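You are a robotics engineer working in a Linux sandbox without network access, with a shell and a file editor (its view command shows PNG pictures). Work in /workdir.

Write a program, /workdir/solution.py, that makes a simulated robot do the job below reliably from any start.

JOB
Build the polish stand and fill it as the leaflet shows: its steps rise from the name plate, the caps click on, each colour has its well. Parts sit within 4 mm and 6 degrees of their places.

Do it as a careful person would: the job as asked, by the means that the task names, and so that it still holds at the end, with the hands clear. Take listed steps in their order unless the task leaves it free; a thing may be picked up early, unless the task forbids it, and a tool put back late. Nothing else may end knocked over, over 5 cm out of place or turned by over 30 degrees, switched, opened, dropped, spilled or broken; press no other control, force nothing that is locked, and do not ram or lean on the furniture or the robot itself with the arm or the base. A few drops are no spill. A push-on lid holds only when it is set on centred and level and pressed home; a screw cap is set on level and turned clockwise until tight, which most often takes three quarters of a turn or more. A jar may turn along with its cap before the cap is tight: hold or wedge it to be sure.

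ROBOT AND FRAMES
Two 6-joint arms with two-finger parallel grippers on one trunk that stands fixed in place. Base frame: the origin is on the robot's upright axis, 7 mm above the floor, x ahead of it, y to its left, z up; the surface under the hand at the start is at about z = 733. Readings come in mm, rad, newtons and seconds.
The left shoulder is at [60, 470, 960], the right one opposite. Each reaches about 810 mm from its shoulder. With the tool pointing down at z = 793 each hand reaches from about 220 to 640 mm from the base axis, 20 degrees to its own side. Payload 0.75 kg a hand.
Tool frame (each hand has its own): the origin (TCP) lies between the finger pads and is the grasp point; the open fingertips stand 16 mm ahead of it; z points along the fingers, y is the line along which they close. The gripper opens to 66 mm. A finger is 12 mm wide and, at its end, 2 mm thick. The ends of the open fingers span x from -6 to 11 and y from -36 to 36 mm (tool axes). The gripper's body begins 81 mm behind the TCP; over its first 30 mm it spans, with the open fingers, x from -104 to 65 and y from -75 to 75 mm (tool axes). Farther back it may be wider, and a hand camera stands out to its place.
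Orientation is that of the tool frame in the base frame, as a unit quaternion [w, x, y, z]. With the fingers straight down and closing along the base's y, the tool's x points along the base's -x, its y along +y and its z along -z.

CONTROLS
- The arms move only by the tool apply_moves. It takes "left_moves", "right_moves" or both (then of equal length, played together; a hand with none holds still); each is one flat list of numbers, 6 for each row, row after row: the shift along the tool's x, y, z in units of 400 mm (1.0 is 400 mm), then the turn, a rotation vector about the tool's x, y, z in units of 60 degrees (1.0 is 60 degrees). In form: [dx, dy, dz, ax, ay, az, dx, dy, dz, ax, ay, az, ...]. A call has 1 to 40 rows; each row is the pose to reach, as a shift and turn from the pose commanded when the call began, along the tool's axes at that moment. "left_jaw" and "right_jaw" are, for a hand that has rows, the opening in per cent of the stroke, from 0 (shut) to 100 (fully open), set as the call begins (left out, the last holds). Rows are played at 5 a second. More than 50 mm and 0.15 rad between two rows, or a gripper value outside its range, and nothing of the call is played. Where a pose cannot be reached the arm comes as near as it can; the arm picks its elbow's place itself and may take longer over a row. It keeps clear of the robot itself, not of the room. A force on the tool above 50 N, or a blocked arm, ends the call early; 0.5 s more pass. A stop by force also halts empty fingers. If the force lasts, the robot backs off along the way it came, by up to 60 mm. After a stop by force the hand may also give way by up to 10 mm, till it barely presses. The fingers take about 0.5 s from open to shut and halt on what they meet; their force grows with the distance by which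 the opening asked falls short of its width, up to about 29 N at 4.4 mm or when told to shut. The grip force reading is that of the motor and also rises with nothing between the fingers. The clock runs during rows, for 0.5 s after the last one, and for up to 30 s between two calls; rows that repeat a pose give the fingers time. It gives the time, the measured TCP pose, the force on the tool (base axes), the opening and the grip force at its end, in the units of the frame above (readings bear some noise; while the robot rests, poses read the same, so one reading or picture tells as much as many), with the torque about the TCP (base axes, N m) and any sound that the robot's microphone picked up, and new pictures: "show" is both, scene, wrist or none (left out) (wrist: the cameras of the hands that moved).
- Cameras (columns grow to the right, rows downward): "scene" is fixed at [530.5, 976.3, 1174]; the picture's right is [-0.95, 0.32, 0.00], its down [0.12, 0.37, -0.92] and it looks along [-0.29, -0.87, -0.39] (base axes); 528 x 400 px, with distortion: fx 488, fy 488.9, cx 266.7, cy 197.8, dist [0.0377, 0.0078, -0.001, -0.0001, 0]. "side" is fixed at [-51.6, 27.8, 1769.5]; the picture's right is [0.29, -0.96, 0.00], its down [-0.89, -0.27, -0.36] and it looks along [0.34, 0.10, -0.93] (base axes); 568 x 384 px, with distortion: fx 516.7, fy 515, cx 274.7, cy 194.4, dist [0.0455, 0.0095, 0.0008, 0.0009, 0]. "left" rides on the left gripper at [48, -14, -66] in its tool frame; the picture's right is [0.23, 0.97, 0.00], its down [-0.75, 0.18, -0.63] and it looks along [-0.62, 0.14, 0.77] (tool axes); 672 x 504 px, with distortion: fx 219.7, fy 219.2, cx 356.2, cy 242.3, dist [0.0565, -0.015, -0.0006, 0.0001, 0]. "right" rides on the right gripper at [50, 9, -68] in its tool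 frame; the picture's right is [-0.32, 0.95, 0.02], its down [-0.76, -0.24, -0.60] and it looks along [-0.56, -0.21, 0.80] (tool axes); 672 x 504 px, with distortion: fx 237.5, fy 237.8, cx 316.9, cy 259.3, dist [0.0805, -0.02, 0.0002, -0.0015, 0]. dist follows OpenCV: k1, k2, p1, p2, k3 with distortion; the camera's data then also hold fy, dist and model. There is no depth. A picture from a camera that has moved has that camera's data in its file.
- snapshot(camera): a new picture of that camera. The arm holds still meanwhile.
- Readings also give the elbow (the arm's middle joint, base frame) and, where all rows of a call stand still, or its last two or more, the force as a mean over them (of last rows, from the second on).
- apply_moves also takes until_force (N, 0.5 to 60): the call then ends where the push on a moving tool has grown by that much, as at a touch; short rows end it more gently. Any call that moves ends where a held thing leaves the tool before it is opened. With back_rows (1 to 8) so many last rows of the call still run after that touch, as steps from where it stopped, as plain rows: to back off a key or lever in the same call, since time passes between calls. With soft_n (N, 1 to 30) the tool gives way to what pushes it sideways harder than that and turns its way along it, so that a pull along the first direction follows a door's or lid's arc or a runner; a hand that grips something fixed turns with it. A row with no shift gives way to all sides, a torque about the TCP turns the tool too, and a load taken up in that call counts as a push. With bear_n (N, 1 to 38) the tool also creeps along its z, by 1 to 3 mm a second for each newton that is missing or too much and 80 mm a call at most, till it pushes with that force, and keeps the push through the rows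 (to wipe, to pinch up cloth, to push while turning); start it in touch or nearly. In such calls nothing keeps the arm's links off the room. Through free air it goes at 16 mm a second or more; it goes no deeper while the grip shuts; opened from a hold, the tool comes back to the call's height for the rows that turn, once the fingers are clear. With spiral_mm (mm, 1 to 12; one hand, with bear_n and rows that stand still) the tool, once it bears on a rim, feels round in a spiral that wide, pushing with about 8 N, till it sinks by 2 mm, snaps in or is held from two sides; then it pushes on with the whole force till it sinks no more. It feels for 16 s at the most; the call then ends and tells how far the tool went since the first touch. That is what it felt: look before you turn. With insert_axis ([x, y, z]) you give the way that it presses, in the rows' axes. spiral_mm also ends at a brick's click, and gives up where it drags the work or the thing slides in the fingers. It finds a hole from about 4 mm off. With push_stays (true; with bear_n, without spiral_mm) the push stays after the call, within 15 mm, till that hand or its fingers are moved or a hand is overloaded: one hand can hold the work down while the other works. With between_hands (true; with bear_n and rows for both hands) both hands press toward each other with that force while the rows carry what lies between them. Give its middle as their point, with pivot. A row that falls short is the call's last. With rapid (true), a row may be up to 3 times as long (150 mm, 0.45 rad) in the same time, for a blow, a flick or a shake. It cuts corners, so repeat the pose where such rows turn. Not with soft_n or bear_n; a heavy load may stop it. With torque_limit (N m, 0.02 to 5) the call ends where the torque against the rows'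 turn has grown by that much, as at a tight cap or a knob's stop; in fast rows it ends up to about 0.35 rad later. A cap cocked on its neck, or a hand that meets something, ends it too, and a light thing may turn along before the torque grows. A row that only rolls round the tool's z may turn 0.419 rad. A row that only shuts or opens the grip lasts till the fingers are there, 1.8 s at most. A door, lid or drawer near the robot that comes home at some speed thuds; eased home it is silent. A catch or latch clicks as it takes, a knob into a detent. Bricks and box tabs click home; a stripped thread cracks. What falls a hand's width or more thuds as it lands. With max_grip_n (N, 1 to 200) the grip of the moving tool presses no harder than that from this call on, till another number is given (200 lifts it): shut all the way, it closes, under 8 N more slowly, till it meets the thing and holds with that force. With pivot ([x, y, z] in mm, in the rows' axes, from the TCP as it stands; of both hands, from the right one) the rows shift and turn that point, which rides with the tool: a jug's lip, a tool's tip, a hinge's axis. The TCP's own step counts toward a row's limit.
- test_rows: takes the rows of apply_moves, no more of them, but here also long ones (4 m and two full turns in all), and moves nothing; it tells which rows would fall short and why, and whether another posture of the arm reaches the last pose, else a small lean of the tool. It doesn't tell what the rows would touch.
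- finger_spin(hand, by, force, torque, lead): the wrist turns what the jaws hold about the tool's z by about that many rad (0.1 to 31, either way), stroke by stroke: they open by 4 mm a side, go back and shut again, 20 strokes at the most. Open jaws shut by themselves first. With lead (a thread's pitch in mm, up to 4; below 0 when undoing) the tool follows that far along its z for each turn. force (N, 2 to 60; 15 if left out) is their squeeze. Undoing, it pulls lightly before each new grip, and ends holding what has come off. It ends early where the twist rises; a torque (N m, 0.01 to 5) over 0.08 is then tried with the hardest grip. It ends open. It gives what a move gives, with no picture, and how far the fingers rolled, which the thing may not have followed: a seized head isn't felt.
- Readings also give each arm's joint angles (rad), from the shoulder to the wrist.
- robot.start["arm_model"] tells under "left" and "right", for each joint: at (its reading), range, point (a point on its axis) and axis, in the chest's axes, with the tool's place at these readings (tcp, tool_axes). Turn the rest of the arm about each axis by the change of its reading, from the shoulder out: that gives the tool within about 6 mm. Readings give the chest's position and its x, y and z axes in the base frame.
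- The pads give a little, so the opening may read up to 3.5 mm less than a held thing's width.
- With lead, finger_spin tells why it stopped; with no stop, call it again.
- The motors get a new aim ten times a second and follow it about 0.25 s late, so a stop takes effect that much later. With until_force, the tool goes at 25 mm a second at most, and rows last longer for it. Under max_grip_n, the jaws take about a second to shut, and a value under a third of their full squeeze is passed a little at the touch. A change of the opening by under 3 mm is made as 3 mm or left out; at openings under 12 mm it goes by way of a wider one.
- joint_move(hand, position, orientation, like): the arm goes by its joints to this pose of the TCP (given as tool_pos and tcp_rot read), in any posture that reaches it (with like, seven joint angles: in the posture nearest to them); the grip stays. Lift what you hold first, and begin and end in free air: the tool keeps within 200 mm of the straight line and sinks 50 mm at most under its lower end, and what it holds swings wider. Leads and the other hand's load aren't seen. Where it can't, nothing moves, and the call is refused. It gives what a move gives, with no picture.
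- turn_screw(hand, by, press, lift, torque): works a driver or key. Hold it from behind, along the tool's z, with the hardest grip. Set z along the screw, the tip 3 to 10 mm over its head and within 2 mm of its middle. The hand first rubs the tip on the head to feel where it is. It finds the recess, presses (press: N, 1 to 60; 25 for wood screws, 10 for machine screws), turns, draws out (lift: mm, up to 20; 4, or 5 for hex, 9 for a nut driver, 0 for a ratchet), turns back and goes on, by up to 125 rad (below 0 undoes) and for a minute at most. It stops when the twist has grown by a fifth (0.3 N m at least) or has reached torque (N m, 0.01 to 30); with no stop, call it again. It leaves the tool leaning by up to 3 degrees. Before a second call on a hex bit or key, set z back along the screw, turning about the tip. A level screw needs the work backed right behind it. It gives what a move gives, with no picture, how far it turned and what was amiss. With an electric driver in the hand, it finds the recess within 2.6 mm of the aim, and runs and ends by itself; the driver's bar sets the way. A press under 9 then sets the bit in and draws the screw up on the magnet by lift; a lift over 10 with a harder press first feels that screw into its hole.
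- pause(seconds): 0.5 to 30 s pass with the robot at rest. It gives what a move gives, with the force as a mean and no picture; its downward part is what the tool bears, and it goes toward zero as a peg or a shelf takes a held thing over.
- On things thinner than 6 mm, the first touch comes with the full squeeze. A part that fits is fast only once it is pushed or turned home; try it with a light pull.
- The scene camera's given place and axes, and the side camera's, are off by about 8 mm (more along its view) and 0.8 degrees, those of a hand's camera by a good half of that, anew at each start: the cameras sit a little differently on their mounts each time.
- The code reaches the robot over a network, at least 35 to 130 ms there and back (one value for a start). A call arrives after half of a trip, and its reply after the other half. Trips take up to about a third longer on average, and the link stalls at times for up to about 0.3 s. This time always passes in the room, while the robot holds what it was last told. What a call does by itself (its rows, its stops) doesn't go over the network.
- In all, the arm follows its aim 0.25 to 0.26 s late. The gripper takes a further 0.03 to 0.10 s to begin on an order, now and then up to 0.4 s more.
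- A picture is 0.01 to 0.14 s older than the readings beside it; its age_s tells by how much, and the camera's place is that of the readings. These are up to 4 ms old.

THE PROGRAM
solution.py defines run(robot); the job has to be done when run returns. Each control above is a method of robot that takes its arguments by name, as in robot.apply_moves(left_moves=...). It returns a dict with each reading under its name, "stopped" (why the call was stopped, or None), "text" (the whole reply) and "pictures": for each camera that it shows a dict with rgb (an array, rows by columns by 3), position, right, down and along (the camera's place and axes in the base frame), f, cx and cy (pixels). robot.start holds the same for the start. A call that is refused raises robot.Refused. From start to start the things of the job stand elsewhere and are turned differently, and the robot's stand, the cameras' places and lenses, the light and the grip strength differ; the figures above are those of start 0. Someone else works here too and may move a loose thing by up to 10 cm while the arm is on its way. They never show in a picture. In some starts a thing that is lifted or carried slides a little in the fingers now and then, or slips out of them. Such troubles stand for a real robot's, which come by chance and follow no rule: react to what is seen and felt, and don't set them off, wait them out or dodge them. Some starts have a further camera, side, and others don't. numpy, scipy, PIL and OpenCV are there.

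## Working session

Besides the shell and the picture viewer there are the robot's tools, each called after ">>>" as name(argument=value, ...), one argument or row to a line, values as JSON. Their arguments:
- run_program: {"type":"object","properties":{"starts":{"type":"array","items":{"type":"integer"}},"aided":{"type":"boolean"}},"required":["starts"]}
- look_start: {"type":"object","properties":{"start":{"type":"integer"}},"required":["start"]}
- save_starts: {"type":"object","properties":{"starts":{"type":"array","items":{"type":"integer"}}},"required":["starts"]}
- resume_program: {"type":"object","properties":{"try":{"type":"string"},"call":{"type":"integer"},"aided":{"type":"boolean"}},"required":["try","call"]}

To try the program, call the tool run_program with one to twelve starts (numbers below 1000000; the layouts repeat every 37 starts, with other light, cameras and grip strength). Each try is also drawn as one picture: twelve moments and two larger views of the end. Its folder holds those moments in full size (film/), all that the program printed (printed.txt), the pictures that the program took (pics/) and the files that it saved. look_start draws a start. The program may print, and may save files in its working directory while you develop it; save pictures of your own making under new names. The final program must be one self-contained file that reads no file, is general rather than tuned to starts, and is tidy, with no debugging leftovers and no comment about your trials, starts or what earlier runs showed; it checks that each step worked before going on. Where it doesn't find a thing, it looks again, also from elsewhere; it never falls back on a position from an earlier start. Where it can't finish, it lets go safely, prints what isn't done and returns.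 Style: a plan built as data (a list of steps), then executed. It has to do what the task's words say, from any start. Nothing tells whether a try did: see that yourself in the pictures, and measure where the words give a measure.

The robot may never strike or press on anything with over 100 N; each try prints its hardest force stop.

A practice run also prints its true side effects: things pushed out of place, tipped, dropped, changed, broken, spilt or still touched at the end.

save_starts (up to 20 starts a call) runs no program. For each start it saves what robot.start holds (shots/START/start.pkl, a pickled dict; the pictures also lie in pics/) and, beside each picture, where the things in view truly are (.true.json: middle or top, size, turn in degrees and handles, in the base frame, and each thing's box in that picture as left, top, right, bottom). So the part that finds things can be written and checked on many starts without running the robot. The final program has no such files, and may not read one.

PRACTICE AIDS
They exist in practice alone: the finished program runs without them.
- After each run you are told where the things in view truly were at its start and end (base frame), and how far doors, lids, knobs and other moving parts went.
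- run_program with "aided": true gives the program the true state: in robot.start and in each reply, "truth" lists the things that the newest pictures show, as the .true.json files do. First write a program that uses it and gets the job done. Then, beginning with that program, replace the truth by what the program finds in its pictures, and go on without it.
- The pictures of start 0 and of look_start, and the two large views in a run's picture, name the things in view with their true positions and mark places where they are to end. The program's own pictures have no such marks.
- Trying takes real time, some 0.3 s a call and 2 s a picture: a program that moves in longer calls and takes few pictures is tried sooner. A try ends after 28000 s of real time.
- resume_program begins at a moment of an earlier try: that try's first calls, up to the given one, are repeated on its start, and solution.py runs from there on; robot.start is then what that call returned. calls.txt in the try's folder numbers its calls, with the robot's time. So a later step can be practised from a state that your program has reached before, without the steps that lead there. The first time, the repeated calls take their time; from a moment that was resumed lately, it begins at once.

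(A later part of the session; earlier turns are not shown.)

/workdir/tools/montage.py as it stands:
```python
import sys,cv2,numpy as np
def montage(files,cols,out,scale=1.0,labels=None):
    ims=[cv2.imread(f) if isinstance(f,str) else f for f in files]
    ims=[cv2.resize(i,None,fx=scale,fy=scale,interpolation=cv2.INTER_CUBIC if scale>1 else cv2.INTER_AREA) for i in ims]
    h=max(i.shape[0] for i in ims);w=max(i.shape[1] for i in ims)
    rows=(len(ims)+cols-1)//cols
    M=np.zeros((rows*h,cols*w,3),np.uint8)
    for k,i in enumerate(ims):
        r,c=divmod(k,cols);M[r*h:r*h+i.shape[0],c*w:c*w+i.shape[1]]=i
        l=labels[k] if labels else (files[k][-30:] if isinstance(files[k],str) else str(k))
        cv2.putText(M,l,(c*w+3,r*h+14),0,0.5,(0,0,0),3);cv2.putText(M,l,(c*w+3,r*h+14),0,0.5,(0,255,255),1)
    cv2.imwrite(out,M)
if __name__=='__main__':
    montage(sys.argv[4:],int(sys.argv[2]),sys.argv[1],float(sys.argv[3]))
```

```bash
cd /workdir && cat src/50_plan.py src/55_scene.py
```

```text
# ---------------------------------------------------------------- planning grips and ways

ROOMY = 30.0


class Grip:
    """A way to hold a part: by what point, how deep behind the fingertips, and how the hand is turned."""

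    def __init__(self, point, width, depth, yaw, lean, spin, cost, play=12):
        self.point, self.width, self.cost, self.play = np.array(point, float), width, cost, play
        self.pad = FINGERTIPS - depth * Z
        self.turned = pointing((0, 0, 0), yaw, lean, spin)

    def pose(self, scale):
        """The tool's pose in the part's axes."""
        return frame(self.point * scale) @ self.turned @ frame(-self.pad)

    def opening(self, scale):
        return self.width * scale + self.play


def depth_for(drop, lean):
    """The depth at which a leaning fingertip's corner reaches so far below the gripped point."""
    lean = np.radians(abs((lean + 45) % 90 - 45))
    return (drop - 6 * np.sin(lean)) / np.cos(lean)


def awkward(lean):
    return 0.3 * (lean / 45) ** 2


def list_grips():
    grips = {SIDE: [], SHELF: [], CAP: [], BOTTLE: []}
    for spin in (0, 180):
        for lean in range(-45, 46, 15):
            grips[SIDE] += [Grip((8, 0, 48), 8, 10, 0, lean, spin, awkward(lean) + spin / 400),
                            Grip((36, 0, 72), 8, 10, 0, lean, spin, awkward(lean) + 0.1)]
            grips[SHELF] += [Grip((0, y, z), 42, depth_for(4.5, lean), 90, lean, spin,
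                                  awkward(lean) + awkward(y) + z / 10 - 0.65) for y in (0, 25, 50) for z in (6.5, 9)]
            grips[SHELF].append(Grip((0, WELL_PITCH / 2, 10), 13, depth_for(4.5, lean), 0, lean, spin,
                                     awkward(lean) + 0.6, play=24))
        for lean in (-45, -30, 30, 45):
            grips[SIDE].append(Grip((STEP, 0, 76), STEP, 7, 90, lean, spin, awkward(lean) + 0.3))
        for lean in range(0, 181, 15):
            grips[CAP].append(Grip((0, 0, 6.2), 15.2, depth_for(4.7, lean), 0, lean, spin,
                                   awkward((lean + 45) % 90 - 45)))
            if lean <= 120:
                grips[BOTTLE].append(Grip((0, 0, 55 - lean / 12), 15.5, 9, 0, lean, spin, awkward(min(lean, 45))))
            if 45 <= lean <= 135:
                grips[BOTTLE] += [Grip((0, 0, 17), 27.5, depth_for(drop, lean), 0, lean, spin, cost)
                                  for drop, cost in ((9, 0.3), (5, 0.5))]
    return grips


GRIPS = list_grips()


def clearance(points, obstacles, enough=ROOMY):
    """How far each point is from the nearest obstacle, up to what is enough."""
    flat = points.reshape(-1, 3)
    x, y, z = flat.T.copy()
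    gaps = np.full(len(flat), float(enough))
    for obstacle in obstacles:
        corners = obstacle.point(obstacle.kind.corners)
        low, high = corners.min(0) - enough, corners.max(0) + enough
        near = np.flatnonzero((z < high[2]) & (y > low[1]) & (y < high[1]) & (x > low[0]) & (x < high[0]))
        if len(near):
            gaps[near] = np.minimum(gaps[near], obstacle.distance(flat[near]))
    return gaps.reshape(points.shape[:-1])


def strain(arm, tools):
    """The cost of tool poses for the joints; infinite where they, or a short lift, are out of reach."""
    slack = np.min([arm.linkage.slack(arm.motor_angles(arm.linkage.angles(raised(tools, lift))))
                    for lift in (0, 30)], 0)
    return np.where(slack > 0.03, 4 * np.maximum(0.45 - slack, 0) ** 2, np.inf)


def tightness(arm, tools, opening, obstacles):
    """The cost of coming down to tool poses among obstacles; infinite where the arm would touch."""
    hand = hand_points(opening, arm.mount)
    wanted = np.interp(hand[:, 2], (-72, -10), (14, 5))
    points = carry(backed(tools, [0, 18, 40]), hand) + np.outer(hand[:, 2] > 0, 4 * Z)
    forearm = carry(arm.linkage.links(arm.linkage.angles(tools))[2], FOREARM)
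    room = np.minimum((clearance(points, obstacles, 14) / wanted).min((0, 2)),
                      clearance(forearm, obstacles, 20).min(1) / 20)
    return np.where(room > 0.25, 3 * np.maximum(1 - room, 0) ** 2, np.inf)


def easiest(arms, tools, opening, obstacles, costs=0):
    """The arm and the one of some tool poses that suit best; None if none will do."""
    totals = np.array([strain(arm, tools) + costs + 0.3 * arm.parked for arm in arms])
    for arm, row in zip(arms, totals):
        if np.isfinite(row).any():
            row[np.isfinite(row)] += tightness(arm, tools[np.isfinite(row)], opening, obstacles)
    arm, tool = np.unravel_index(totals.argmin(), totals.shape)
    return (arms[arm], tools[tool]) if np.isfinite(totals.min()) else None


# One carry: the part is gripped in the pose `start` and let go in the pose `end`.
Hop = namedtuple("Hop", "arm grip start end")
Route = namedtuple("Route", "part cost hops")


def cheapest_route(costs, tolls, goals):
    """The cost, and pose and grip numbers by turns, of the way from pose 0 to one of the goals."""
    totals = np.r_[0, np.full(len(costs) - 1, np.inf)]
    routes = [[0]] * len(costs)
    for _ in range(4):
        holding = totals[:, None] + costs
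        sources = holding.argmin(0)
        arriving = holding.min(0) + costs + tolls[:, None]
        routes = [routes[sources[grip]] + [grip, pose] if arriving[pose, grip] < totals[pose] else routes[pose]
                  for pose, grip in enumerate(arriving.argmin(1))]
        totals = np.minimum(totals, arriving.min(1))
    goal = min(goals, key=lambda pose: totals[pose], default=None)
    return (np.inf, []) if goal is None or np.isinf(totals[goal]) else (totals[goal], routes[goal])


def plan_route(part, goals, rests, arms, obstacles, misses=(), coming=()):
    """The best carries that bring a part into one of the goal poses, by way of resting poses if need be.

    Goals and rests are (pose, cost); at these the coming obstacles count too. Grips like earlier
    misses cost more. Room for the hand is checked only for grips that a best route uses.
    """
    stations = [(part.levelled(), 0)] + goals + rests
    poses = np.array([pose for pose, _ in stations])[:, None] @ part.kind.spins
    tolls = 1.0 + np.array([cost for _, cost in stations])
    holds = [(arm, grip) for arm in arms for grip in GRIPS[part.kind]]
    costs = np.full((len(poses), len(holds), len(part.kind.spins)), np.inf)
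    for k, (arm, grip) in enumerate(holds):
        tools = poses @ grip.pose(part.scale)
        sound = (tools[..., 2, 2] < -0.2) & (abs(tools[..., 2, 1]) < 0.52)
        hand = hand_points(grip.opening(part.scale), arm.mount)
        if sound.any() and part.distance(carry(tools[0, 0], hand[hand[:, 2] < 5]), part.kind.hollows).min() > 3.4:
            tools = tools[sound]
            doubt = sum(np.exp(-norm((tools - miss) * [2, 2, 2, 0.05], axis=(1, 2)) ** 2) for miss in misses)
            costs[:, k][sound] = (grip.cost + strain(arm, tools) + 2 * tools[:, 2, 1] ** 2
                                  + 0.3 * (1 + tools[:, 2, 2]) + doubt)
    checked = set()
    while True:
        total, route = cheapest_route(costs.min(2), tolls, range(1, 1 + len(goals)))
        hops = list(zip(route[::2], route[1::2], route[2::2]))
        uses = {(pose, hold) for first, hold, second in hops for pose in (first, second)}
        if uses <= checked:
            return Route(part, total, [Hop(*holds[hold], *(poses[k, costs[k, hold].argmin()] for k in (first, second)))
                                       for first, hold, second in hops])
        for pose, hold in uses - checked:
            (arm, grip), spins = holds[hold], np.isfinite(costs[pose, hold])
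            costs[pose, hold, spins] += tightness(arm, poses[pose, spins] @ grip.pose(part.scale),
                                                  grip.opening(part.scale), obstacles + list(coming) * bool(pose))
        checked |= uses
# ---------------------------------------------------------------- what is known of the table

class Seat:
    """Where a part belongs on the base, how deep it sinks once it meets its bearer, and its well on the chart."""

    def __init__(self, name, kind, point, entry, bearer=None, well=None):
        self.name, self.kind, self.point = name, kind, np.array(point, float)
        self.entry, self.bearer, self.well = entry, bearer, well


ROWS = ("bottom", "middle", "top")
FLANKS = (("right", -SPAN), ("left", SPAN))
COLUMNS = (("left", WELL_PITCH), ("middle", 0), ("right", -WELL_PITCH))
SIDE_SEATS = [Seat(f"{flank} side", SIDE, (0, y, BASE.height - TAB), TAB) for flank, y in FLANKS]
SHELF_SEATS = [Seat(f"{ROWS[k]} shelf", SHELF, ((k - 1) * STEP, 0, BASE.height - TAB + TREADS[k]), PEG)
               for k in range(3)]
CAP_SEATS = [Seat(f"{flank} cap of the {shelf.name}", CAP, shelf.point + (0, y, SHELF.height),
                  PEG - SHELF.height, shelf) for shelf in SHELF_SEATS for flank, y in FLANKS]
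BOTTLE_SEATS = [Seat(f"{column} bottle of the {shelf.name}", BOTTLE, shelf.point + (0, y, WELL_FLOOR),
                     SHELF.height - WELL_FLOOR, shelf, 3 * row + k)
                for row, shelf in enumerate(SHELF_SEATS[::-1]) for k, (column, y) in enumerate(COLUMNS)]
SEATS = SIDE_SEATS + SHELF_SEATS + CAP_SEATS + BOTTLE_SEATS

RESTING = (4, 4, 0.8, 0.01, 0.01, 0.08)
SLIDING = (3, 3, 0.7, 0.002, 0.002, 0.02)
STEADY = (0.8, 0.8, 0.4, 0.002, 0.002, 0.006)
CLOSE = 330


class Scene:
    """The base with its surroundings, the parts, and which of them are in their seats."""

    def __init__(self, base, mat, leaflet):
        self.base, self.mat, self.leaflet, self.level = base, mat, leaflet, base.pose
        self.table = Part(TABLE, mat.pose, mat.scale)
        self.fixtures = [base, leaflet, Part(RACK, mat.pose, mat.scale), Part(TRUNK, np.eye(4))]
        self.parts, self.seated = [], {}

    def others(self, *parts):
        """All that stands on the table and the mat, but for these parts."""
        return [other for other in self.fixtures + self.parts if other not in parts]

    def obstacles(self, *parts):
        return self.others(*parts) + [self.table, self.mat]

    def all(self, kind):
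        return [part for part in self.parts if part.kind is kind]

    def loose(self, *kinds):
        return [part for kind in kinds for part in self.all(kind) if part not in self.seated.values()]

    def missing(self, kind):
        return sum(seat.kind is kind for seat in SEATS) - len(self.all(kind))

    def pose_of(self, seat):
        if seat.bearer in self.seated:
            return self.seated[seat.bearer].pose @ frame((seat.point - seat.bearer.point) * self.base.scale)
        return self.base.pose @ frame(seat.point * self.base.scale)

    def stand(self, seats):
        """The base and the parts of some seats as one thing. Filled holes and marble on marble do not show."""
        pieces = [piece.shifted(0) for piece in BASE.pieces]
        pieces += [piece.shifted(seat.point) for seat in seats for piece in seat.kind.pieces]
        for piece in pieces:
            filled = piece.look == "dark" and not apart(self.base.point(piece.middle + 4 * Z), self.parts, 1)
            if filled or piece.look == "plain":
                piece.look = None
        return Part(Kind("stand", pieces), self.base.pose, self.base.scale)

    def still_to_come(self):
        return [Part(seat.kind, self.pose_of(seat), self.base.scale) for seat in SEATS if seat not in self.seated]

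    def move_stand(self, pose):
        self.base.pose = pose
        for seat, part in self.seated.items():
            part.pose = pose @ frame(seat.point * self.base.scale)

    def track_stand(self, views):
        """The stand slides easily: see where it is now. Tells whether it was found."""
        slid = inverse(self.level) @ self.base.pose
        seats = [seat for seat in self.seated if not seat.kind.round]
        stand = self.stand(seats).at(self.level @ frame(origin(slid) * [1, 1, 0]) @ turn("z", heading(slid[:3, 0])))
        others = self.others(self.base, *(self.seated[seat] for seat in seats))
        for reaches in ((4, 2), (12, 6, 3, 2)):
            found = fit(stand, views, np.multiply(SLIDING, reaches[0] / 4), reaches, others=others)
            print("    stand", between(self.base.pose, found.pose) * DEG, "%.2f" % found.support, found.seen)  #dev
            if found.support > 0.45:
                self.move_stand(found.pose)
            if found.support > 0.45 or found.seen < 50:
                return True
        return False

    def refit(self, part, views, play, reaches=(4, 2)):
        """Bring a part's pose up to date; tells whether the part is there."""
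        found = fit(part, views, play, reaches, others=self.others(part))
        if len(views) == 1 or found.support < 0.5 and found.seen or norm(between(part.pose, found.pose)[:3]) > 2: print("    refit", part.kind.name, between(part.pose, found.pose) * DEG, "%.2f" % found.support, found.seen)  #dev
        if found.support > 0.3:
            part.pose = found.pose
        return found.support > 0.3 or found.seen < 12

    def update(self, views):
        """Forget the parts that are not where they were, and look for all that are missing."""
        if not self.track_stand(nearest_views(views, self.base.middle, 5)):
            base = find_base(views)
            if base:
                self.move_stand(base.pose @ turn("z", np.pi * (base.pose[:3, 0] @ self.base.pose[:3, 0] < 0)))
        frame_parts = [part for seat, part in self.seated.items() if not seat.kind.round]
        self.parts = [part for part in self.parts if part in frame_parts
                      or self.refit(part, nearest_views(views, part.middle, 5, CLOSE), RESTING)]
        self.seated = {seat: part for seat, part in self.seated.items() if part in self.parts}
        for kind in (SHELF, BOTTLE, SIDE, CAP):
            self.parts += find_parts(kind, self.missing(kind), views, self.mat, self.others())
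        for bottle in self.all(BOTTLE):
            if np.isnan(bottle.tint[0]):
                bottle.tint = bottle_tint(views, bottle, self.others(bottle))

    def rests(self, part, coming=()):
        """Free poses on the mat or the bare base where a part can be put down, with their costs."""
        kind, scale = part.kind, part.scale
        if kind.round:
            lying = frame((-kind.height / 2 * scale, 0, kind.pieces[0].radius * scale)) @ turn("y", np.pi / 2)
            stances = np.r_[[np.eye(4)], turn("z", np.arange(8) * np.pi / 4) @ lying]
        else:
            stances = turn("z", np.arange(12 // len(kind.spins)) * np.pi / 6)
        grounds = [(self.mat, combinations(np.arange(-140, 90, 20), np.arange(-300, 301, 20), [0]))]
        if kind is SIDE:
            grounds.append((self.base, combinations([0], [-40, -20, 0, 20, 40], [BASE.height])))
        body, found = kind.box * scale, []
        for ground, places in grounds:
            poses = (ground.pose @ frame(places * scale))[:, None] @ stances
            points = carry(poses, body if kind.round else body[body[:, 2] < 30])
            top = ground.kind.pieces[0]
            rim = (top.half - abs(ground.local(points) - top.middle))[..., :2].min((2, 3))
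            room = np.minimum(clearance(points, self.others(part, ground) + list(coming), 40).min(2), 2 * rim + 8)
            for stance in range(len(stances)):
                taken = []
                for k in np.argsort(-room[:, stance], kind="stable"):
                    if room[k, stance] > 10 and all(norm(places[k] - other) > top.half[1] / 5 for other in taken):
                        taken.append(places[k])
                        found.append((poses[k, stance], 4 / room[k, stance] + norm(places[k]) / 2000))
        return found
```

```bash
cd /workdir && cat src/60_worker.py src/70_job.py
```

```text
# ---------------------------------------------------------------- handling parts

IN_JAWS = (2, 0.4, 2, 0.005, 0.05, 0.01)
SLIPS = [(0, 0), (8, 0), (16, 0), (2, 0.16), (2, -0.16)]
SETTLING = (3, 3, 3, 0.05, 0.05, 0.05)
RISER_ROOM = 4
LIFTS = (0, 45, 100, 170)
PRESSES = (8, 13, 18, 23, 27, 30, 33, 36, 40)


class Hands:
    """Both arms, one at work at a time, and the scene that they work in."""

    def __init__(self, robot):
        self.arms = [Arm(robot, name) for name in ("left", "right")]
        self.scene, self.spot, self.misses, self.clicked = None, None, [], set()

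    def way(self, arm, goal, opening):
        """Joint angles that lead up, across and down to a pose: a short way that keeps well clear of things."""
        body = hand_points(opening, arm.mount)[::2]
        if arm.load:
            body = np.r_[body, arm.load.at(arm.held).point(arm.load.kind.box)]
        start, best, least = arm.tool, None, np.inf
        for rise, fall in sorted(combinations(LIFTS, LIFTS), key=sum):
            up, down = arm.path(start, raised(start, rise)), arm.path(goal, raised(goal, fall))[::-1]
            path = np.r_[up, np.linspace(up[-1], down[0], 40), down]
            links = arm.linkage.links(path)
            points = np.concatenate([carry(links[-1], body), carry(links[2], FOREARM)], 1)
            strides = norm(np.diff(points[:, ::9], axis=0), axis=2).max(1)
            if strides.sum() < least:
                room = clearance(points[1:], self.scene.obstacles(arm.load)).min(1)
                cost = strides @ np.exp((ROOMY - room) / 5)
                if cost < least:
                    best, least = path, cost
        return best

    def travel(self, arm, goal, **options):
        for other in self.arms:
            if other is not arm and goal is not arm.park and not other.parked:
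                self.travel(other, other.park)
        if arm.astray:
            arm.regain()
        arm.follow(self.way(arm, goal, max(arm.opening, options.get("opening", 0))), **options)
        if norm(origin(arm.tool) - origin(goal)) > 20:
            arm.astray = True
            raise Trouble(f"the {arm.name} arm was held up")

    def look_from(self, tools, arms=None):
        """Take a picture from the easiest of some tool poses, or from above them; gives none or one view."""
        lifts = np.repeat([0, 30, 60], len(tools))
        choice = easiest(arms or self.arms, raised(np.concatenate([tools] * 3), lifts - ROOMY), STROKE,
                         self.scene.obstacles(), lifts / 60)
        if not choice:
            return []
        self.travel(choice[0], raised(choice[1], ROOMY), opening=STROKE, look=True)
        return [choice[0].view]

    def look_about(self, point, distance=150):
        """Pictures of a point from all the sides that can be reached."""
        return [view for yaw in range(-150, 180, 60) for view in self.look_from(np.concatenate(
            [pointing(point, yaw, tilt, np.arange(0, 360, 45)) @ frame(-distance * Z) for tilt in (30, 45)]))]

    def refit_load(self, arm):
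        """See how the part sits in the fingers; it may have slid down or swung."""
        part, tool = arm.load, arm.view.tool
        pads = tool @ frame(FINGERTIPS - 8 * Z)
        fits = []
        for slide, angle in SLIPS if part.kind is not CAP else SLIPS[:1]:
            pose = backed(pads, -slide) @ turn("y", angle) @ inverse(pads) @ tool @ arm.held
            fits.append(fit(part.at(pose), [arm.view], IN_JAWS, (6, 3, 1.5), pads))
        found = max(fits, key=lambda guess: guess.support + 0.08 * (guess is fits[0]))
        if found is not fits[0]: print("    SLID", np.array([100 * guess.support for guess in fits]).round())  #dev
        print("    load", between(arm.held, inverse(tool) @ found.pose) * DEG, "%.2f" % found.support, found.seen)  #dev
        part.pose, arm.held = found.pose, inverse(tool) @ found.pose
        rec(arm, "load", found, arm.held)  #dev

    def take(self, part, hop):
        arm, grip, part.pose, self.spot = hop.arm, hop.grip, hop.start, part.middle
        hold, views = grip.pose(part.scale), []
        rise = part.point(part.kind.corners)[:, 2].max() - part.point(grip.point)[2]
        self.travel(arm, backed(part.pose @ hold, rise + 32), opening=grip.opening(part.scale), look=True)
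        for height in (rise + 12, 7):
            views.append(arm.view)
            if not self.scene.refit(part, views[-1:], RESTING, (6, 2)):
                raise Trouble(f"the {part.kind.name} is not where it was")
            arm.line(backed(part.pose @ hold, height), pace=8, look=height > rise + 10)
        arm.line(part.pose @ hold, pace=3)
        self.misses.append(part.pose @ hold)
        if norm(between(arm.tool, part.pose @ hold)[:3]) > 5.5:
            raise Trouble(f"the fingers did not get round the {part.kind.name}")
        arm.stay(3, opening=0)
        print("    closed", arm.opening, between(part.pose @ hold, arm.tool) * DEG)  #dev
        if abs(arm.opening + 1.5 - grip.width * part.scale) > 4:
            arm.stay(2, opening=grip.opening(part.scale))
            raise Trouble(f"the fingers missed the {part.kind.name}")
        held = inverse(arm.tool) @ part.pose @ frame(grip.point * part.scale)
        held = swing(held, held[:3, :3] @ hold[:3, 1], Y)
        held[1, 3] = 0
        arm.load, arm.grip, arm.held, arm.source = part, grip, held @ frame(-grip.point * part.scale), part.pose
        rec(arm, "took", part, arm.held)  #dev
        self.lift(arm)
        self.misses.pop()

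    def lift(self, arm):
        """Lift the held part; a side is eased out of its slot, where it could wedge."""
        start = arm.tool
        for stir in (0.5, 1, 2, 3) if arm.load.kind is SIDE else ():
            arm.ease()
            arm.line(raised(frame(origin(arm.tool), start[:3, :3]), 14), pace=1, stir=stir)
            print("    lift", between(start, arm.tool) * DEG, arm.force)  #dev
            if arm.tool[2, 3] > start[2, 3] + 10:
                break
        arm.line(raised(start, 30), pace=8)

    def release(self, arm, expected):
        """Let go and draw back. Tells whether the part is seen near where it is expected or was let go."""
        part, self.spot = arm.load, origin(arm.tool)
        part.pose = arm.tool @ arm.held
        arm.ease()
        arm.load = None
        arm.stay(2, opening=arm.grip.opening(part.scale), look=True)
        views = [arm.view]
        rise = part.point(part.kind.corners)[:, 2].max() - carry(arm.tool, FINGERTIPS)[2]
        arm.line(backed(arm.tool, rise + 22), pace=10, look=True)
        found = max((fit(guess, views + [arm.view], SETTLING, (4, 2), others=self.scene.others(part))
                     for guess in (part.at(expected), part)), key=lambda guess: guess.support)
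        print("    let go", between(expected, part.pose) * DEG, "seen", between(expected, found.pose) * DEG, "%.2f" % found.support, found.seen)  #dev
        part.pose = found.pose
        rec(arm, "left", found, expected)  #dev
        return found.support > 0.3

    def set_down(self, arm, pose):
        part = arm.load
        self.travel(arm, raised(pose, 25) @ inverse(arm.held), look=True)
        self.refit_load(arm)
        for height, pace in ((6, 6), (-1.5, 2)):
            arm.line(raised(pose, height) @ inverse(arm.held), pace=pace)
        if not self.release(arm, pose):
            raise Trouble(f"the {part.kind.name} did not stay where it was put")

    def sight(self, arm, seat):
        """The seat's pose as the newest picture shows it."""
        if arm.load:
            self.refit_load(arm)
        if not self.scene.track_stand([arm.view]):
            raise Trouble("the stand is not where it was")
        if seat.bearer:
            self.scene.refit(self.scene.seated[seat.bearer], [arm.view], STEADY, (2,))
        return self.scene.pose_of(seat)

    def insert(self, arm, seat, pose):
        """Lower the held part into its seat, stirring more each time that it is held up at the entry."""
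        def over(height):
            shy = scene.base.pose[:3, 0] * RISER_ROOM * (part.kind is SHELF and height > entry + 2)
            return frame(height * Z - shy) @ pose @ inverse(arm.held)

        def way_left():
            return arm.tool[2, 3] - over(0)[2, 3]

        part, scene = arm.load, self.scene
        spin, entry = inverse(scene.pose_of(seat)) @ pose, seat.entry * part.scale
        inside = 0.55 * entry - 2.3
        self.travel(arm, over(entry + 25), look=True)
        pose, self.spot = self.sight(arm, seat) @ spin, origin(pose)
        for stir in (1, 1.5, 2, 2.5, 3):
            arm.line(over(entry + 8), pace=6, look=True)
            pose = self.sight(arm, seat) @ spin
            if part.kind is SHELF:
                arm.line(over(entry + 4), pace=3)
            arm.line(over(entry + 2), pace=3)
            print("    above", between(pose, arm.tool @ arm.held) * DEG)  #dev
            arm.line(over(inside), pace=0.4, stir=stir)
            print("    in %.1f" % inside, between(pose, arm.tool @ arm.held) * DEG, arm.force)  #dev
            if way_left() < inside + 3:
                break
            arm.line(raised(arm.tool, entry + 16 - way_left()), pace=6)
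        else:
            raise Trouble(f"the {part.kind.name} does not go in")
        for pace, stir in ((1.5, 0.5), (0.3, 2.5), (0.3, 4)) if part.kind is not CAP else ():
            arm.line(raised(arm.tool, -way_left() - 2) if stir < 1 else over(-1), pace=pace, stir=stir)
            if way_left() < 2.5:
                break
            print("    jam", between(pose, arm.tool @ arm.held) * DEG, arm.force)  #dev
        seen = self.release(arm, pose)
        scene.track_stand([arm.view])
        if not (seen and part.sits_at(scene.pose_of(seat), 4, 0.09)):
            raise Trouble(f"the {part.kind.name} does not sit right")

    def has_clicked(self, seat):
        """A snap means that the cap nearest to the hand went home, a pop that it came off."""
        for arm in self.arms:
            for sound, place in arm.sounds:
                nearest = min(CAP_SEATS, key=lambda other: norm(origin(self.scene.pose_of(other)) - place))
                if "snap" in sound:
                    self.clicked.add(nearest)
                elif "pop" in sound:
                    self.clicked.discard(nearest)
            arm.sounds = []
        return seat in self.clicked

    def press_home(self, seat):
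        """Press a cap with the shut fingertips, harder and harder, till it snaps."""
        if self.has_clicked(seat):
            return
        cap = self.scene.seated[seat]
        top, self.spot = Z * (CAP.height + 2) * cap.scale, cap.middle
        stances = combinations([np.degrees(heading(cap.middle - arm.linkage.shoulder)) for arm in self.arms],
                               (0, 10, 20, 30, 40), range(0, 360, 30))
        turns = pointing((0, 0, 0), *stances.T)
        corners = carry(turns, FINGERTIPS + combinations((-6, 6), (-2, 2), [0]))
        low = np.exp(-2 * (corners[..., 2:] - corners[..., 2:].min(1, keepdims=True)))
        point = origin(self.scene.pose_of(seat)) + top
        choice = easiest(self.arms, frame(point - (corners * low).sum(1) / low.sum(1)) @ turns, 0,
                         self.scene.obstacles(cap), 4 * awkward(stances[:, 1]) + 4 * turns[:, 2, 1] ** 2)
        if not choice:
            raise Trouble("the cap is out of reach")
        arm, tool = choice
        self.travel(arm, raised(tool, 22), opening=0, look=True)
        tool = frame(origin(self.sight(arm, seat)) + top - point) @ tool
        for _ in range(3):
            arm.line(raised(tool, 10), pace=6)
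            arm.line(raised(tool, 1), pace=3)
            if norm(between(tool, arm.tool)[:2]) < 1.3:
                break
        print(arm.robot.n, "   press", arm.name, tool[:3, 2], between(tool, arm.tool) * DEG)  #dev
        aim = tool
        for force in PRESSES:
            drift = carry(arm.tool, FINGERTIPS) - carry(tool, FINGERTIPS)
            if self.has_clicked(seat) or drift[2] < -8:
                break
            aim = frame(drift * [-0.5, -0.5, 0]) @ aim
            arm.push(aim, force)
            print("    push", force, carry(arm.tool, FINGERTIPS) - carry(tool, FINGERTIPS), arm.force)  #dev
        arm.ease()
        arm.line(raised(arm.tool, 20), pace=5)
        if not self.has_clicked(seat):
            raise Trouble("the cap did not click")

    def carry_out(self, route, seat=None):
        """Make a route's first carry; tells whether that was its last."""
        hop, last = route.hops[0], len(route.hops) == 1
        print(hop.arm.robot.n, "HOP", desc(route.part), "%.1f" % route.cost, " | ".join(map(hd, route.hops)))  #dev
        self.take(route.part, hop)
        if last and seat:
            self.insert(hop.arm, seat, hop.end)
        else:
            self.set_down(hop.arm, hop.end)
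        return last

    def free_hands(self):
        """Put down whatever is held, at a free place near by."""
        for arm in self.arms:
            part = arm.load
            if part:
                arm.stay(2)
                if arm.opening < arm.grip.width * part.scale / 3:
                    arm.load, self.spot = None, origin(arm.tool) * [1, 1, 0] + Z * self.scene.base.middle[2]
                    self.scene.parts.remove(part)
                    continue
                poses, costs = map(np.array, zip(*self.scene.rests(part) or [(arm.source, 0)]))
                tools = (poses[:, None] @ part.kind.spins[::3]).reshape(-1, 4, 4) @ inverse(arm.held)
                costs = np.repeat(costs, len(tools) // len(poses)) + norm(between(arm.tool, tools)[:, 3:5], axis=1)
                near = np.argsort(costs + strain(arm, tools))[:60]
                choice = easiest([arm], tools[near], arm.grip.opening(part.scale), self.scene.obstacles(part),
                                 costs[near])
                self.set_down(arm, (choice[1] if choice else tools[near[0]]) @ arm.held)
# ---------------------------------------------------------------- the steps of the job

# Where the left hand looks round from (x, y, z, yaw, tilt, spin); the right one mirrors it.
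SURVEY = [(370, 470, 940, 90, 45, 0), (480, 390, 950, -80, -10, 155), (460, 540, 940, -20, 40, 150),
          (260, 200, 970, -90, 25, -100), (420, 150, 960, -130, 40, -115), (270, -80, 950, -95, 10, -90),
          (360, 140, 940, -105, -25, -45), (220, 380, 950, 50, 40, 130), (240, 420, 990, 10, 40, 100),
          (470, -20, 1010, -50, 40, 130), (470, -50, 930, -10, 45, -180), (480, 170, 960, 15, 35, -145),
          (480, 320, 950, 20, 25, -150), (480, 400, 1010, -45, 20, 110), (470, 460, 950, 75, -35, -175),
          (360, 620, 1010, 25, 40, 95), (440, 620, 940, 25, -25, 65), (260, 620, 1010, 120, 5, 135)]


class Worker(Hands):
    """Does the steps. Each one checks its own result and raises Trouble where that is amiss."""

    def __init__(self, robot):
        super().__init__(robot)
        self.calibration = Calibration(self.arms)
        self.random = np.random.default_rng(0)
        self.views, self.chart, self.done, self.rounds = [], None, set(), 0

    def survey_poses(self, arm):
        """The poses to look round from; from the second round on they are varied."""
        change = self.random.uniform((-30, -40, 0, -15, -8, -20), (0, 40, 20, 15, 8, 20), (len(SURVEY), 6))
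        rows = (SURVEY + change * (self.rounds > 0)) * ([1, arm.outward] * 3)
        return pointing(rows[:, :3], *rows.T[3:])

    def get_bearings(self):
        """Look round, calibrate the arms by what they see, and find the base and the leaflet."""
        for arm in self.arms:
            arm.regain()
            arm.line(raised(arm.tool, arm.park[2, 3] - arm.tool[2, 3]))
            arm.sweep(arm.park)
        for arm in self.arms:
            for pose in self.survey_poses(arm):
                arm.sweep(pose, look=True)
                self.views.append(arm.view)
                self.calibration.add(arm.view)
            arm.sweep(arm.park)
            arm.white = white_of(self.views[-len(SURVEY):])
        self.rounds += 1
        self.calibration.solve([0.08, 0.04, 0.02, 0.01, 0.005, 0.003, 0.002, 0.002, 0.002])
        base = find_base(self.views)
        if not base:
            raise Trouble("the base is not to be seen")
        mat = Part(MAT, base.pose @ turn("z", np.pi * (base.pose[0, 0] < 0)), base.scale)
        leaflet = find_leaflet(self.calibration, mat.lowest)
        if not leaflet:
            raise Trouble("the leaflet is not to be seen")
        self.scene = Scene(with_plate_found(base.at(mat.pose), self.views), mat, leaflet)
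        self.scene.fixtures += find_parts(BASIN, 1, self.views, mat, [base])
        self.calibration = None

    def take_stock(self):
        """Look where the hands last were, and all round if parts are still missing then."""
        self.free_hands()
        views, self.views = self.views or self.look_about(self.spot), []
        self.scene.update(views)
        if any(self.scene.missing(seat.kind) for seat in SEATS):
            views += [view for arm in self.arms for pose in self.survey_poses(arm)
                      for view in self.look_from(pose @ turn("z", np.radians([0, -25, 25])), [arm])]
            self.scene.update(views)
        self.clicked = {seat for seat in self.scene.seated if self.has_clicked(seat)}
        self.done = {step for step in self.done if not step.seat or step.seat in (
            self.clicked if step.action is Worker.press_home else self.scene.seated)}
        print(self.arms[0].robot.n, "STOCK", len(views), [self.scene.missing(k) for k in GRIPS]); self.last_views = views; dump_state(self, f"state_{self.arms[0].robot.n}.pkl"); self.last_views = None  #dev

    def route_aside(self, part, coming):
        """The route to a place where the part stands upright and will be easy to take."""
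        rests, goals = self.scene.rests(part, coming), []
        for pose, cost in rests:
            if pose[2, 2] > 0.9:
                reach = min(norm((origin(pose) - arm.linkage.shoulder)[:2]) for arm in self.arms)
                goals.append((pose, cost + max(reach - 540, 0) / 60))
        return plan_route(part, goals, rests, self.arms, self.scene.obstacles(part), self.misses, coming)

    def put_aside(self, part, coming):
        """Tells whether the part could be moved."""
        for _ in range(4):
            route = self.route_aside(part, coming)
            if not route.hops or self.carry_out(route):
                return bool(route.hops)
        raise Trouble(f"the {part.kind.name} cannot be set upright")

    def make_room(self, parts):
        """Put one loose neighbour of some parts aside; tells whether there was one to move."""
        def gap(other):
            return clearance(other.point(other.kind.box), parts, 90).min()

        near = [other for other in self.scene.loose(BOTTLE, SHELF, CAP) if other not in parts and gap(other) < 90]
        return any(self.put_aside(other, self.scene.still_to_come() + [other.at(other.pose)])
                   for other in sorted(near, key=lambda other: gap(other) - other.kind.height))

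    def misplaced(self, part, coming):
        """Whether a part is a fallen bottle, or lies where the coming parts would touch it or cut it off."""
        now, later = (plan_route(part, [(part.levelled(), 0)], [], self.arms,
                                 self.scene.obstacles(*self.scene.parts) + more).cost for more in ([], coming))
        return (part.kind is BOTTLE and part.up[2] < 0.9 or later > max(now + 1, 4)
                or clearance(part.point(part.kind.box), coming).min() < 12)

    def lay_out(self):
        coming = self.scene.still_to_come()
        waiting = [part for part in self.scene.loose(BOTTLE, CAP, SHELF) if self.misplaced(part, coming)]
        while part := next((part for part in waiting if self.put_aside(part, coming)), None):
            waiting.remove(part)
        for part in waiting:
            print("   stuck", desc(part))  #dev
            for _ in range(2):
                if not self.make_room([part]) or self.put_aside(part, coming):
                    break

    def read_chart(self):
        leaflet = self.scene.leaflet
        chart = leaflet.pose @ frame(np.r_[CHART, 0])
        facing = np.degrees(heading(-leaflet.up))
        views = [view for aside in (-25, 0, 25) for view in self.look_from(np.concatenate(
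            [pointing(origin(chart), facing + aside, tilt, np.arange(0, 360, 45)) @ frame(-distance * Z)
             for tilt in (35, 50) for distance in (110, 160)]))]
        found = fit(leaflet, views, (3, 3, 0.5, 0, 0, 0.01), axes=chart, others=self.scene.parts)
        self.chart = chart_tints(views, found, self.scene.parts)
        print("   chart", len(views), "%.2f" % found.support, between(leaflet.pose, found.pose) * DEG); self.chart_view = views[:1]  #dev
        if found.support < 0.3 or np.isnan(self.chart[:, 0]).sum() > 1:
            raise Trouble("the chart cannot be read")

    def candidates(self, seat):
        loose = self.scene.loose(seat.kind)
        if seat.kind is BOTTLE:
            bottles = self.scene.all(BOTTLE)
            number = match_tints(self.chart, np.array([bottle.tint for bottle in bottles])).get(seat.well)
            loose = [bottle for k, bottle in enumerate(bottles) if k == number and bottle in loose]
        if not loose:
            raise Trouble("it is not to be found")
        return loose

    def install(self, seat):
        scene = self.scene
        for _ in range(7):
            parts, pose = self.candidates(seat), scene.pose_of(seat)
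            for part in parts:
                if part.sits_at(pose, 4, 0.09):
                    scene.seated[seat] = part
                    return scene.move_stand(scene.base.pose)
            body = parts[0].at(pose).point(seat.kind.box)
            in_way = [other for other in scene.loose(*GRIPS) if other.distance(body).min() < 2]
            parts = [part for part in parts if part in in_way] or parts
            if any(self.put_aside(other, scene.still_to_come()) for other in in_way if other not in parts):
                continue
            route = min((plan_route(part, [(pose, 0)], scene.rests(part), self.arms, scene.obstacles(part), self.misses)
                         for part in parts), key=lambda route: route.cost)
            if route.hops:
                self.carry_out(route, seat)
            elif not self.make_room([parts[0], parts[0].at(pose)]):
                break
        raise Trouble("there is no way to get it there")

    def inspect(self):
        """Look the finished stand over; what is amiss counts as not done."""
        self.spot = self.scene.base.point(70 * Z)
        self.take_stock()

    def withdraw(self):
        if self.scene:
            self.free_hands()
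            for arm in self.arms:
                if not arm.parked:
                    self.travel(arm, arm.park, opening=STROKE)


Step = namedtuple("Step", "name action seat", defaults=[None])
STOCK = Step("find the parts", Worker.take_stock)
PLAN = [
    Step("find the base and the leaflet", Worker.get_bearings),
    STOCK,
    Step("lay the parts out", Worker.lay_out),
    Step("read the chart", Worker.read_chart),
    *[Step(f"fit the {seat.name}", Worker.install, seat) for seat in SIDE_SEATS + SHELF_SEATS],
    *[Step(f"{verb} the {seat.name}", action, seat) for seat in CAP_SEATS
      for verb, action in (("put on", Worker.install), ("click on", Worker.press_home))],
    *[Step(f"put in the {seat.name}", Worker.install, seat) for seat in BOTTLE_SEATS],
    Step("look the stand over", Worker.inspect),
]
MOST_TRIES = 6


def attempt(robot, name, action, *arguments):
    try:
        action(*arguments)
        return True
    except (Trouble, robot.Refused) as trouble:
        print(robot.n, "TROUBLE", end=" ")  #dev
        print(f"{name}: {trouble}")
        return False


def run(robot):
    worker, tries = Worker(robot), Counter()
    robot.worker = worker  #dev
    while steps := [step for step in PLAN if step not in worker.done]:
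        step = steps[0]
        tries[step] += 1
        if tries[step] > MOST_TRIES:
            break
        print(robot.n, "STEP", step.name, "cpu %.0f" % time.process_time())  #dev
        if attempt(robot, step.name, step.action, worker, *[step.seat] * bool(step.seat)):
            worker.done.add(step)
            tries.pop(STOCK, None)
        else:
            worker.done.discard(STOCK)
    for _ in range(3):
        if attempt(robot, "withdraw", worker.withdraw):
            break
    for step in steps:
        print("not done:", step.name)
```

```bash
cd /workdir && cat tools/env.py tools/build.py tools/troubles.sh tools/t_plan.py tools/ed.py && ls dev exp tools
```

```text
"""from env import * : all of src in one namespace + replay helpers"""
import os;os.environ['OMP_NUM_THREADS']=os.environ['OPENBLAS_NUM_THREADS']='1'
import glob,pickle,sys,time,json
os.chdir('/workdir')
for _f in sorted(glob.glob('src/*.py')):exec(compile(open(_f).read(),_f,'exec'))
from montage import montage
from truth import truth
cv2.setNumThreads(1)
np.set_printoptions(precision=2,suppress=True,linewidth=200)
class Pic(dict):
    def __missing__(s,k):
        if k=='rgb':return cv2.imread(s['file'])[...,::-1]
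        raise KeyError(k)
def calls(run):
    d=run if os.path.isdir(run) else 'runs/'+run;f=open(d+'/calls.pkl','rb');C=[]
    while 1:
        try:C.append(pickle.load(f))
        except Exception:break
    files={c:sorted(glob.glob(f'{d}/pics/*_{c}.png'),key=lambda x:int(os.path.basename(x).split('_')[0])) for c in('left','right','scene','side')}
    for _,_,r in C:
        for c in r['pictures']:r['pictures'][c]=Pic(r['pictures'][c],file=files[c].pop(0) if files[c] else None)
    return C
class Fake:
    Refused=KeyError
    def __init__(s,C):s.start=C[0][2]
def views_of(run,upto=None):
    C=calls(run)[:upto];R=Fake(C);A=[Arm(R,n) for n in('left','right')];V=[]
    for i,(_,kw,r) in enumerate(C):
        for a in A:
            if i and a.name in r['pictures']:a.note(r);a.view.call=i;a.view.reply=r;V.append(a.view)
    return A,V,C
def save(im,name='a'):cv2.imwrite(f'view/{name}.png',im[...,::-1])
def show(ims,cols,name='a',scale=1,labels=None):montage([np.ascontiguousarray(i[...,::-1]) for i in ims],cols,f'view/{name}.png',scale,labels or [str(k) for k in range(len(ims))])
def plane_view(v,pose,u,w,res):
    """picture of the plane z=0 of pose; columns along x from u[0], rows along y from w[0]"""
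    g=grid(np.arange(w[0],w[1],res*np.sign(w[1]-w[0])),np.arange(u[0],u[1],res*np.sign(u[1]-u[0])));P=np.concatenate([g[...,::-1],g[...,:1]*0],-1)
    uv=v.project(P@pose[:3,:3].T+origin(pose)).astype(np.float32)
    return cv2.remap(v.rgb,uv,None,cv2.INTER_CUBIC)
def ruled(v,pose,u,w,res,step=10,gamma=1):
    im=(255*(plane_view(v,pose,u,w,res)/255.)**gamma).astype(np.uint8);o=im.copy()
    for k,r in enumerate((u,w)):
        for t in np.arange(np.ceil(min(r)/step)*step,max(r),step):
            p=int(round(abs(t-r[0])/res));cv2.line(o,(p,0)[::1-2*k],(p,3000)[::1-2*k],(0,255,255) if t else (255,0,0))
    im=cv2.addWeighted(im,.75,o,.25,0)
    for k,r in enumerate((u,w)):
        for t in np.arange(np.ceil(min(r)/step)*step,max(r),step):
            p=int(round(abs(t-r[0])/res))
            if step/res>34 or round(t/step)%2==0:cv2.putText(im,'%g'%t,(p-10,im.shape[0]-4) if k==0 else (2,p+4),0,.38,(0,0,255) if im.mean()>130 else (255,255,0))
    return im
def axes(p,u,w):return frame(p,np.array([u,w,np.cross(u,w)],float).T)
def overlay(v,parts,centre=None,radius=None,size=300,others=()):
    """crop round a point with the outlines drawn"""
    parts=parts if isinstance(parts,(list,tuple)) else [parts]
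    if centre is False:c=np.array([336,252]);r=336
    else:
        centre=parts[0].middle if centre is None else np.array(centre,float);radius=radius or parts[0].kind.extent*1.15+4
        c=v.project(centre);r=np.clip(radius*v.focal[0]/max(20,(centre-v.eye)@v.pose[:3,2]),8,336)
    k=size/2/r;M=np.array([[-k,0,size/2+k*c[0]],[0,-k,size/2+k*c[1]]]);im=cv2.warpAffine(v.rgb,M,(size,size),flags=cv2.INTER_CUBIC)
    for n,p in enumerate(parts):
        for q in v.project(p.point(outline(p,v,others)[0]))@M[:,:2].T+M[:,2]:cv2.circle(im,(q*8).astype(int),8,[(0,255,0),(255,0,0),(0,120,255)][n%3 if len(parts)<4 else 0],-1,cv2.LINE_AA,3)
    return im
exec(open('dev/common.py').read())
def aims(run):
    """per call: (n, arm name, aim angles, measured angles, rows, options)"""
    C=calls(run);A={n:Arm(Fake(C),n) for n in('left','right')};P={};out=[]
    for i,(f,kw,r) in enumerate(C):
        if f=='joint_move':n=kw['hand'];P[n]=frame(kw['position'],Rotation.from_quat(np.roll(kw['orientation'],-1)).as_matrix());m=[]
        elif f=='apply_moves':
            n='left' if 'left_moves' in kw else 'right';m=np.reshape(kw[n+'_moves'],(-1,6))*np.repeat([400,np.pi/3],3);P[n]=P[n]@nudge(np.eye(4),m[-1])
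        else:continue
        a=A[n];a.note(dict(r,pictures={}));out.append((i,n,a.linkage.angles(P[n]),a.linkage.angles(a.read),len(m),r))
    return out
def replay(run,state=None):
    """worker from the run's last state, and views by call number"""
    state=state or sorted(glob.glob(f'runs/{run}/state_*.pkl'),key=os.path.getmtime)[-1]
    w=load_state(state);C=calls(run);V={}
    for i,(_,kw,r) in enumerate(C):
        for a in w.arms:
            if i and a.name in r['pictures']:V[i]=(a,r)
    class L(dict):
        def __getitem__(s,i):a,r=dict.__getitem__(s,i);a.note(r);return a.view
    return w,L(V),C
def in_hand(run,a,b,name):
    """true centre of the nearest such thing in tool axes, per call"""
    w,V,C=replay(run)
    for i in range(a,b+1):
        f,kw,r=C[i];arm=w.arms['right_moves' in kw];arm.note(dict(r,pictures={}))
        T=[t for t in r.get('truth',[]) if name in t['name']]
        if T:t=min(T,key=lambda t:norm(t['centre']-origin(arm.tool)));print(i,'P'*bool(r['pictures']),carry(inverse(arm.tool),t['centre']).round(1),'tilt',t['tilt'],'yaw',t['yaw'],'op',arm.opening,origin(arm.tool).round(1),arm.force)
def events(run):
    f=open(f'runs/{run}/events.pkl','rb');E=[]
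    while 1:
        try:E.append(pickle.load(f))
        except Exception:return E
def motion(run,*ns):
    w=load_state(sorted(glob.glob(f'runs/{run}/state_*.pkl'),key=os.path.getmtime)[0]);A={a.name:a for a in w.arms}
    for i,n,aim,meas,rows,r in aims(run):
        if i in ns:
            a=A[n];a.note(dict(r,pictures={}));H=carry(a.tool,hand_points(a.opening,a.mount));near=sorted((round(float(o.distance(H).min()),1),o.kind.name) for o in w.scene.fixtures+[w.scene.table])[:2]
            print(i,n[0],rows,'q',np.degrees(a.angles).round(),'lag',np.degrees(aim-meas).round(1),origin(a.tool).round(),'F',a.force.round(),near,(r['stopped'] or '')[:60],[l[:200] for l in r['text'].splitlines() if ':' not in l[:22] or l.startswith('note')][:2])
def state(run,after=0):
    """the first saved state at or after a call"""
    n=min((k for k in (int(f.split('_')[-1][:-4]) for f in glob.glob(f'runs/{run}/state_[0-9]*')) if k>=after),default='end')
    return f'runs/{run}/state_{n}.pkl'
import sys,glob,re,os
os.chdir('/workdir')
def source(final=False):
    parts=[open(f).read().strip('\n') for f in sorted(glob.glob('src/*.py'))]
    text='\n\n\n'.join(parts)+'\n'
    if final:text=''.join(l for l in text.splitlines(True) if not l.rstrip().endswith('#dev'))
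    return text
if __name__=='__main__':
    if sys.argv[1:]==['final']:text=source(True)
    else:text=open('dev/pre.py').read()+source()+''.join('\n\n'+open(f).read() for f in sys.argv[1:])+'\n\n'+open('dev/common.py').read()+open('dev/post.py').read()
    compile(text,'solution.py','exec');open('solution.py','w').write(text);print(len(text.splitlines()),'lines')
for d in /workdir/runs/$1*; do echo "== $(basename $d)"; grep -h "TROUBLE\|stuck\|pop\|thud" $d/out.txt | sed 's/TROUBLE //; s/the commanded pose.*//; s/the //g; s/arm was stopped: stopped in//' | cut -c1-150; done
"""whole job offline: moves are taken as done"""
from data import *
import env,builtins
def scene_of(s):
    F=found(s);b=F['base'][0];S=Scene(b,Part(MAT,b.pose,b.scale),F['leaflet'][0]);S.fixtures+=F['basin'];S.parts=F['shelf']+F['side']+F['bottle']+F['cap'];return S
def worker_of(s):
    if s.isdigit():w=Worker.__new__(Worker);w.arms=load(int(s))[0];w.scene=scene_of(int(s))
    else:w=load_state(sorted(glob.glob(f'runs/{s}/state_*.pkl'),key=os.path.getmtime)[0])
    w.misses=[];return w
if __name__=='__main__':
  for s in sys.argv[1:] or map(str,STARTS):
    w=worker_of(s);T0=time.time();n=0;name='lay'
    def carry_out(route,seat=None):
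        global n;n+=1;h=route.hops[0]
        if route.cost>LIM+2*(name=='lay'):print(s,name,route.part.kind.name,route.part.middle[:2].round(),'%.1f'%route.cost,' | '.join(map(hd,route.hops)))
        route.part.pose=h.end;return len(route.hops)==1
    LIM=float(os.environ.get('LIM',3.5));w.carry_out=carry_out;w.candidates=lambda seat:w.scene.loose(seat.kind)[:1 if seat.kind is BOTTLE else 9]
    w.lay_out();m=n;T1=time.time()
    for seat in SEATS:
        name=seat.name
        try:w.install(seat)
        except Trouble as e:p=w.candidates(seat)[0];print(s,name,'FAIL',desc(p));p.pose=w.scene.pose_of(seat);w.scene.seated[seat]=p
    print(s,'hops',m,n-m,'%.0fs %.0fs'%(T1-T0,time.time()-T1))
def sub(f,a,b,n=1):
    f=__import__('glob').glob(f'/workdir/src/{f}*')[0] if isinstance(f,int) else f
    s=open(f).read();assert a in s,(f,a);open(f,'w').write(s.replace(a,b,n))
def cut(f,a,b,new):
    """replace from the start of a up to the start of b (None = end)"""
    f=__import__('glob').glob(f'/workdir/src/{f}*')[0] if isinstance(f,int) else f
    s=open(f).read();i=s.index(a);j=len(s) if b is None else s.index(b,i+1);open(f,'w').write(s[:i]+new+s[j:])
dev:
common.py
post.py
pre.py

exp:
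e_build.py
e_cap.py
e_measure.py
e_side.py
e_stiff.py
e_survey.py
lib0.py
lib1.py

tools:
ba.py
build.py
cal010.py
cam.py
data.py
ed.py
env.py
fit2.py
fiterr.py
fr.py
fr2.py
fr3.py
fr4.py
log.py
montage.py
opt_survey.py
plot.py
stats.py
t_caps.py
t_find.py
t_plan.py
t_tint.py
testcal.py
troubles.sh
truth.py
```

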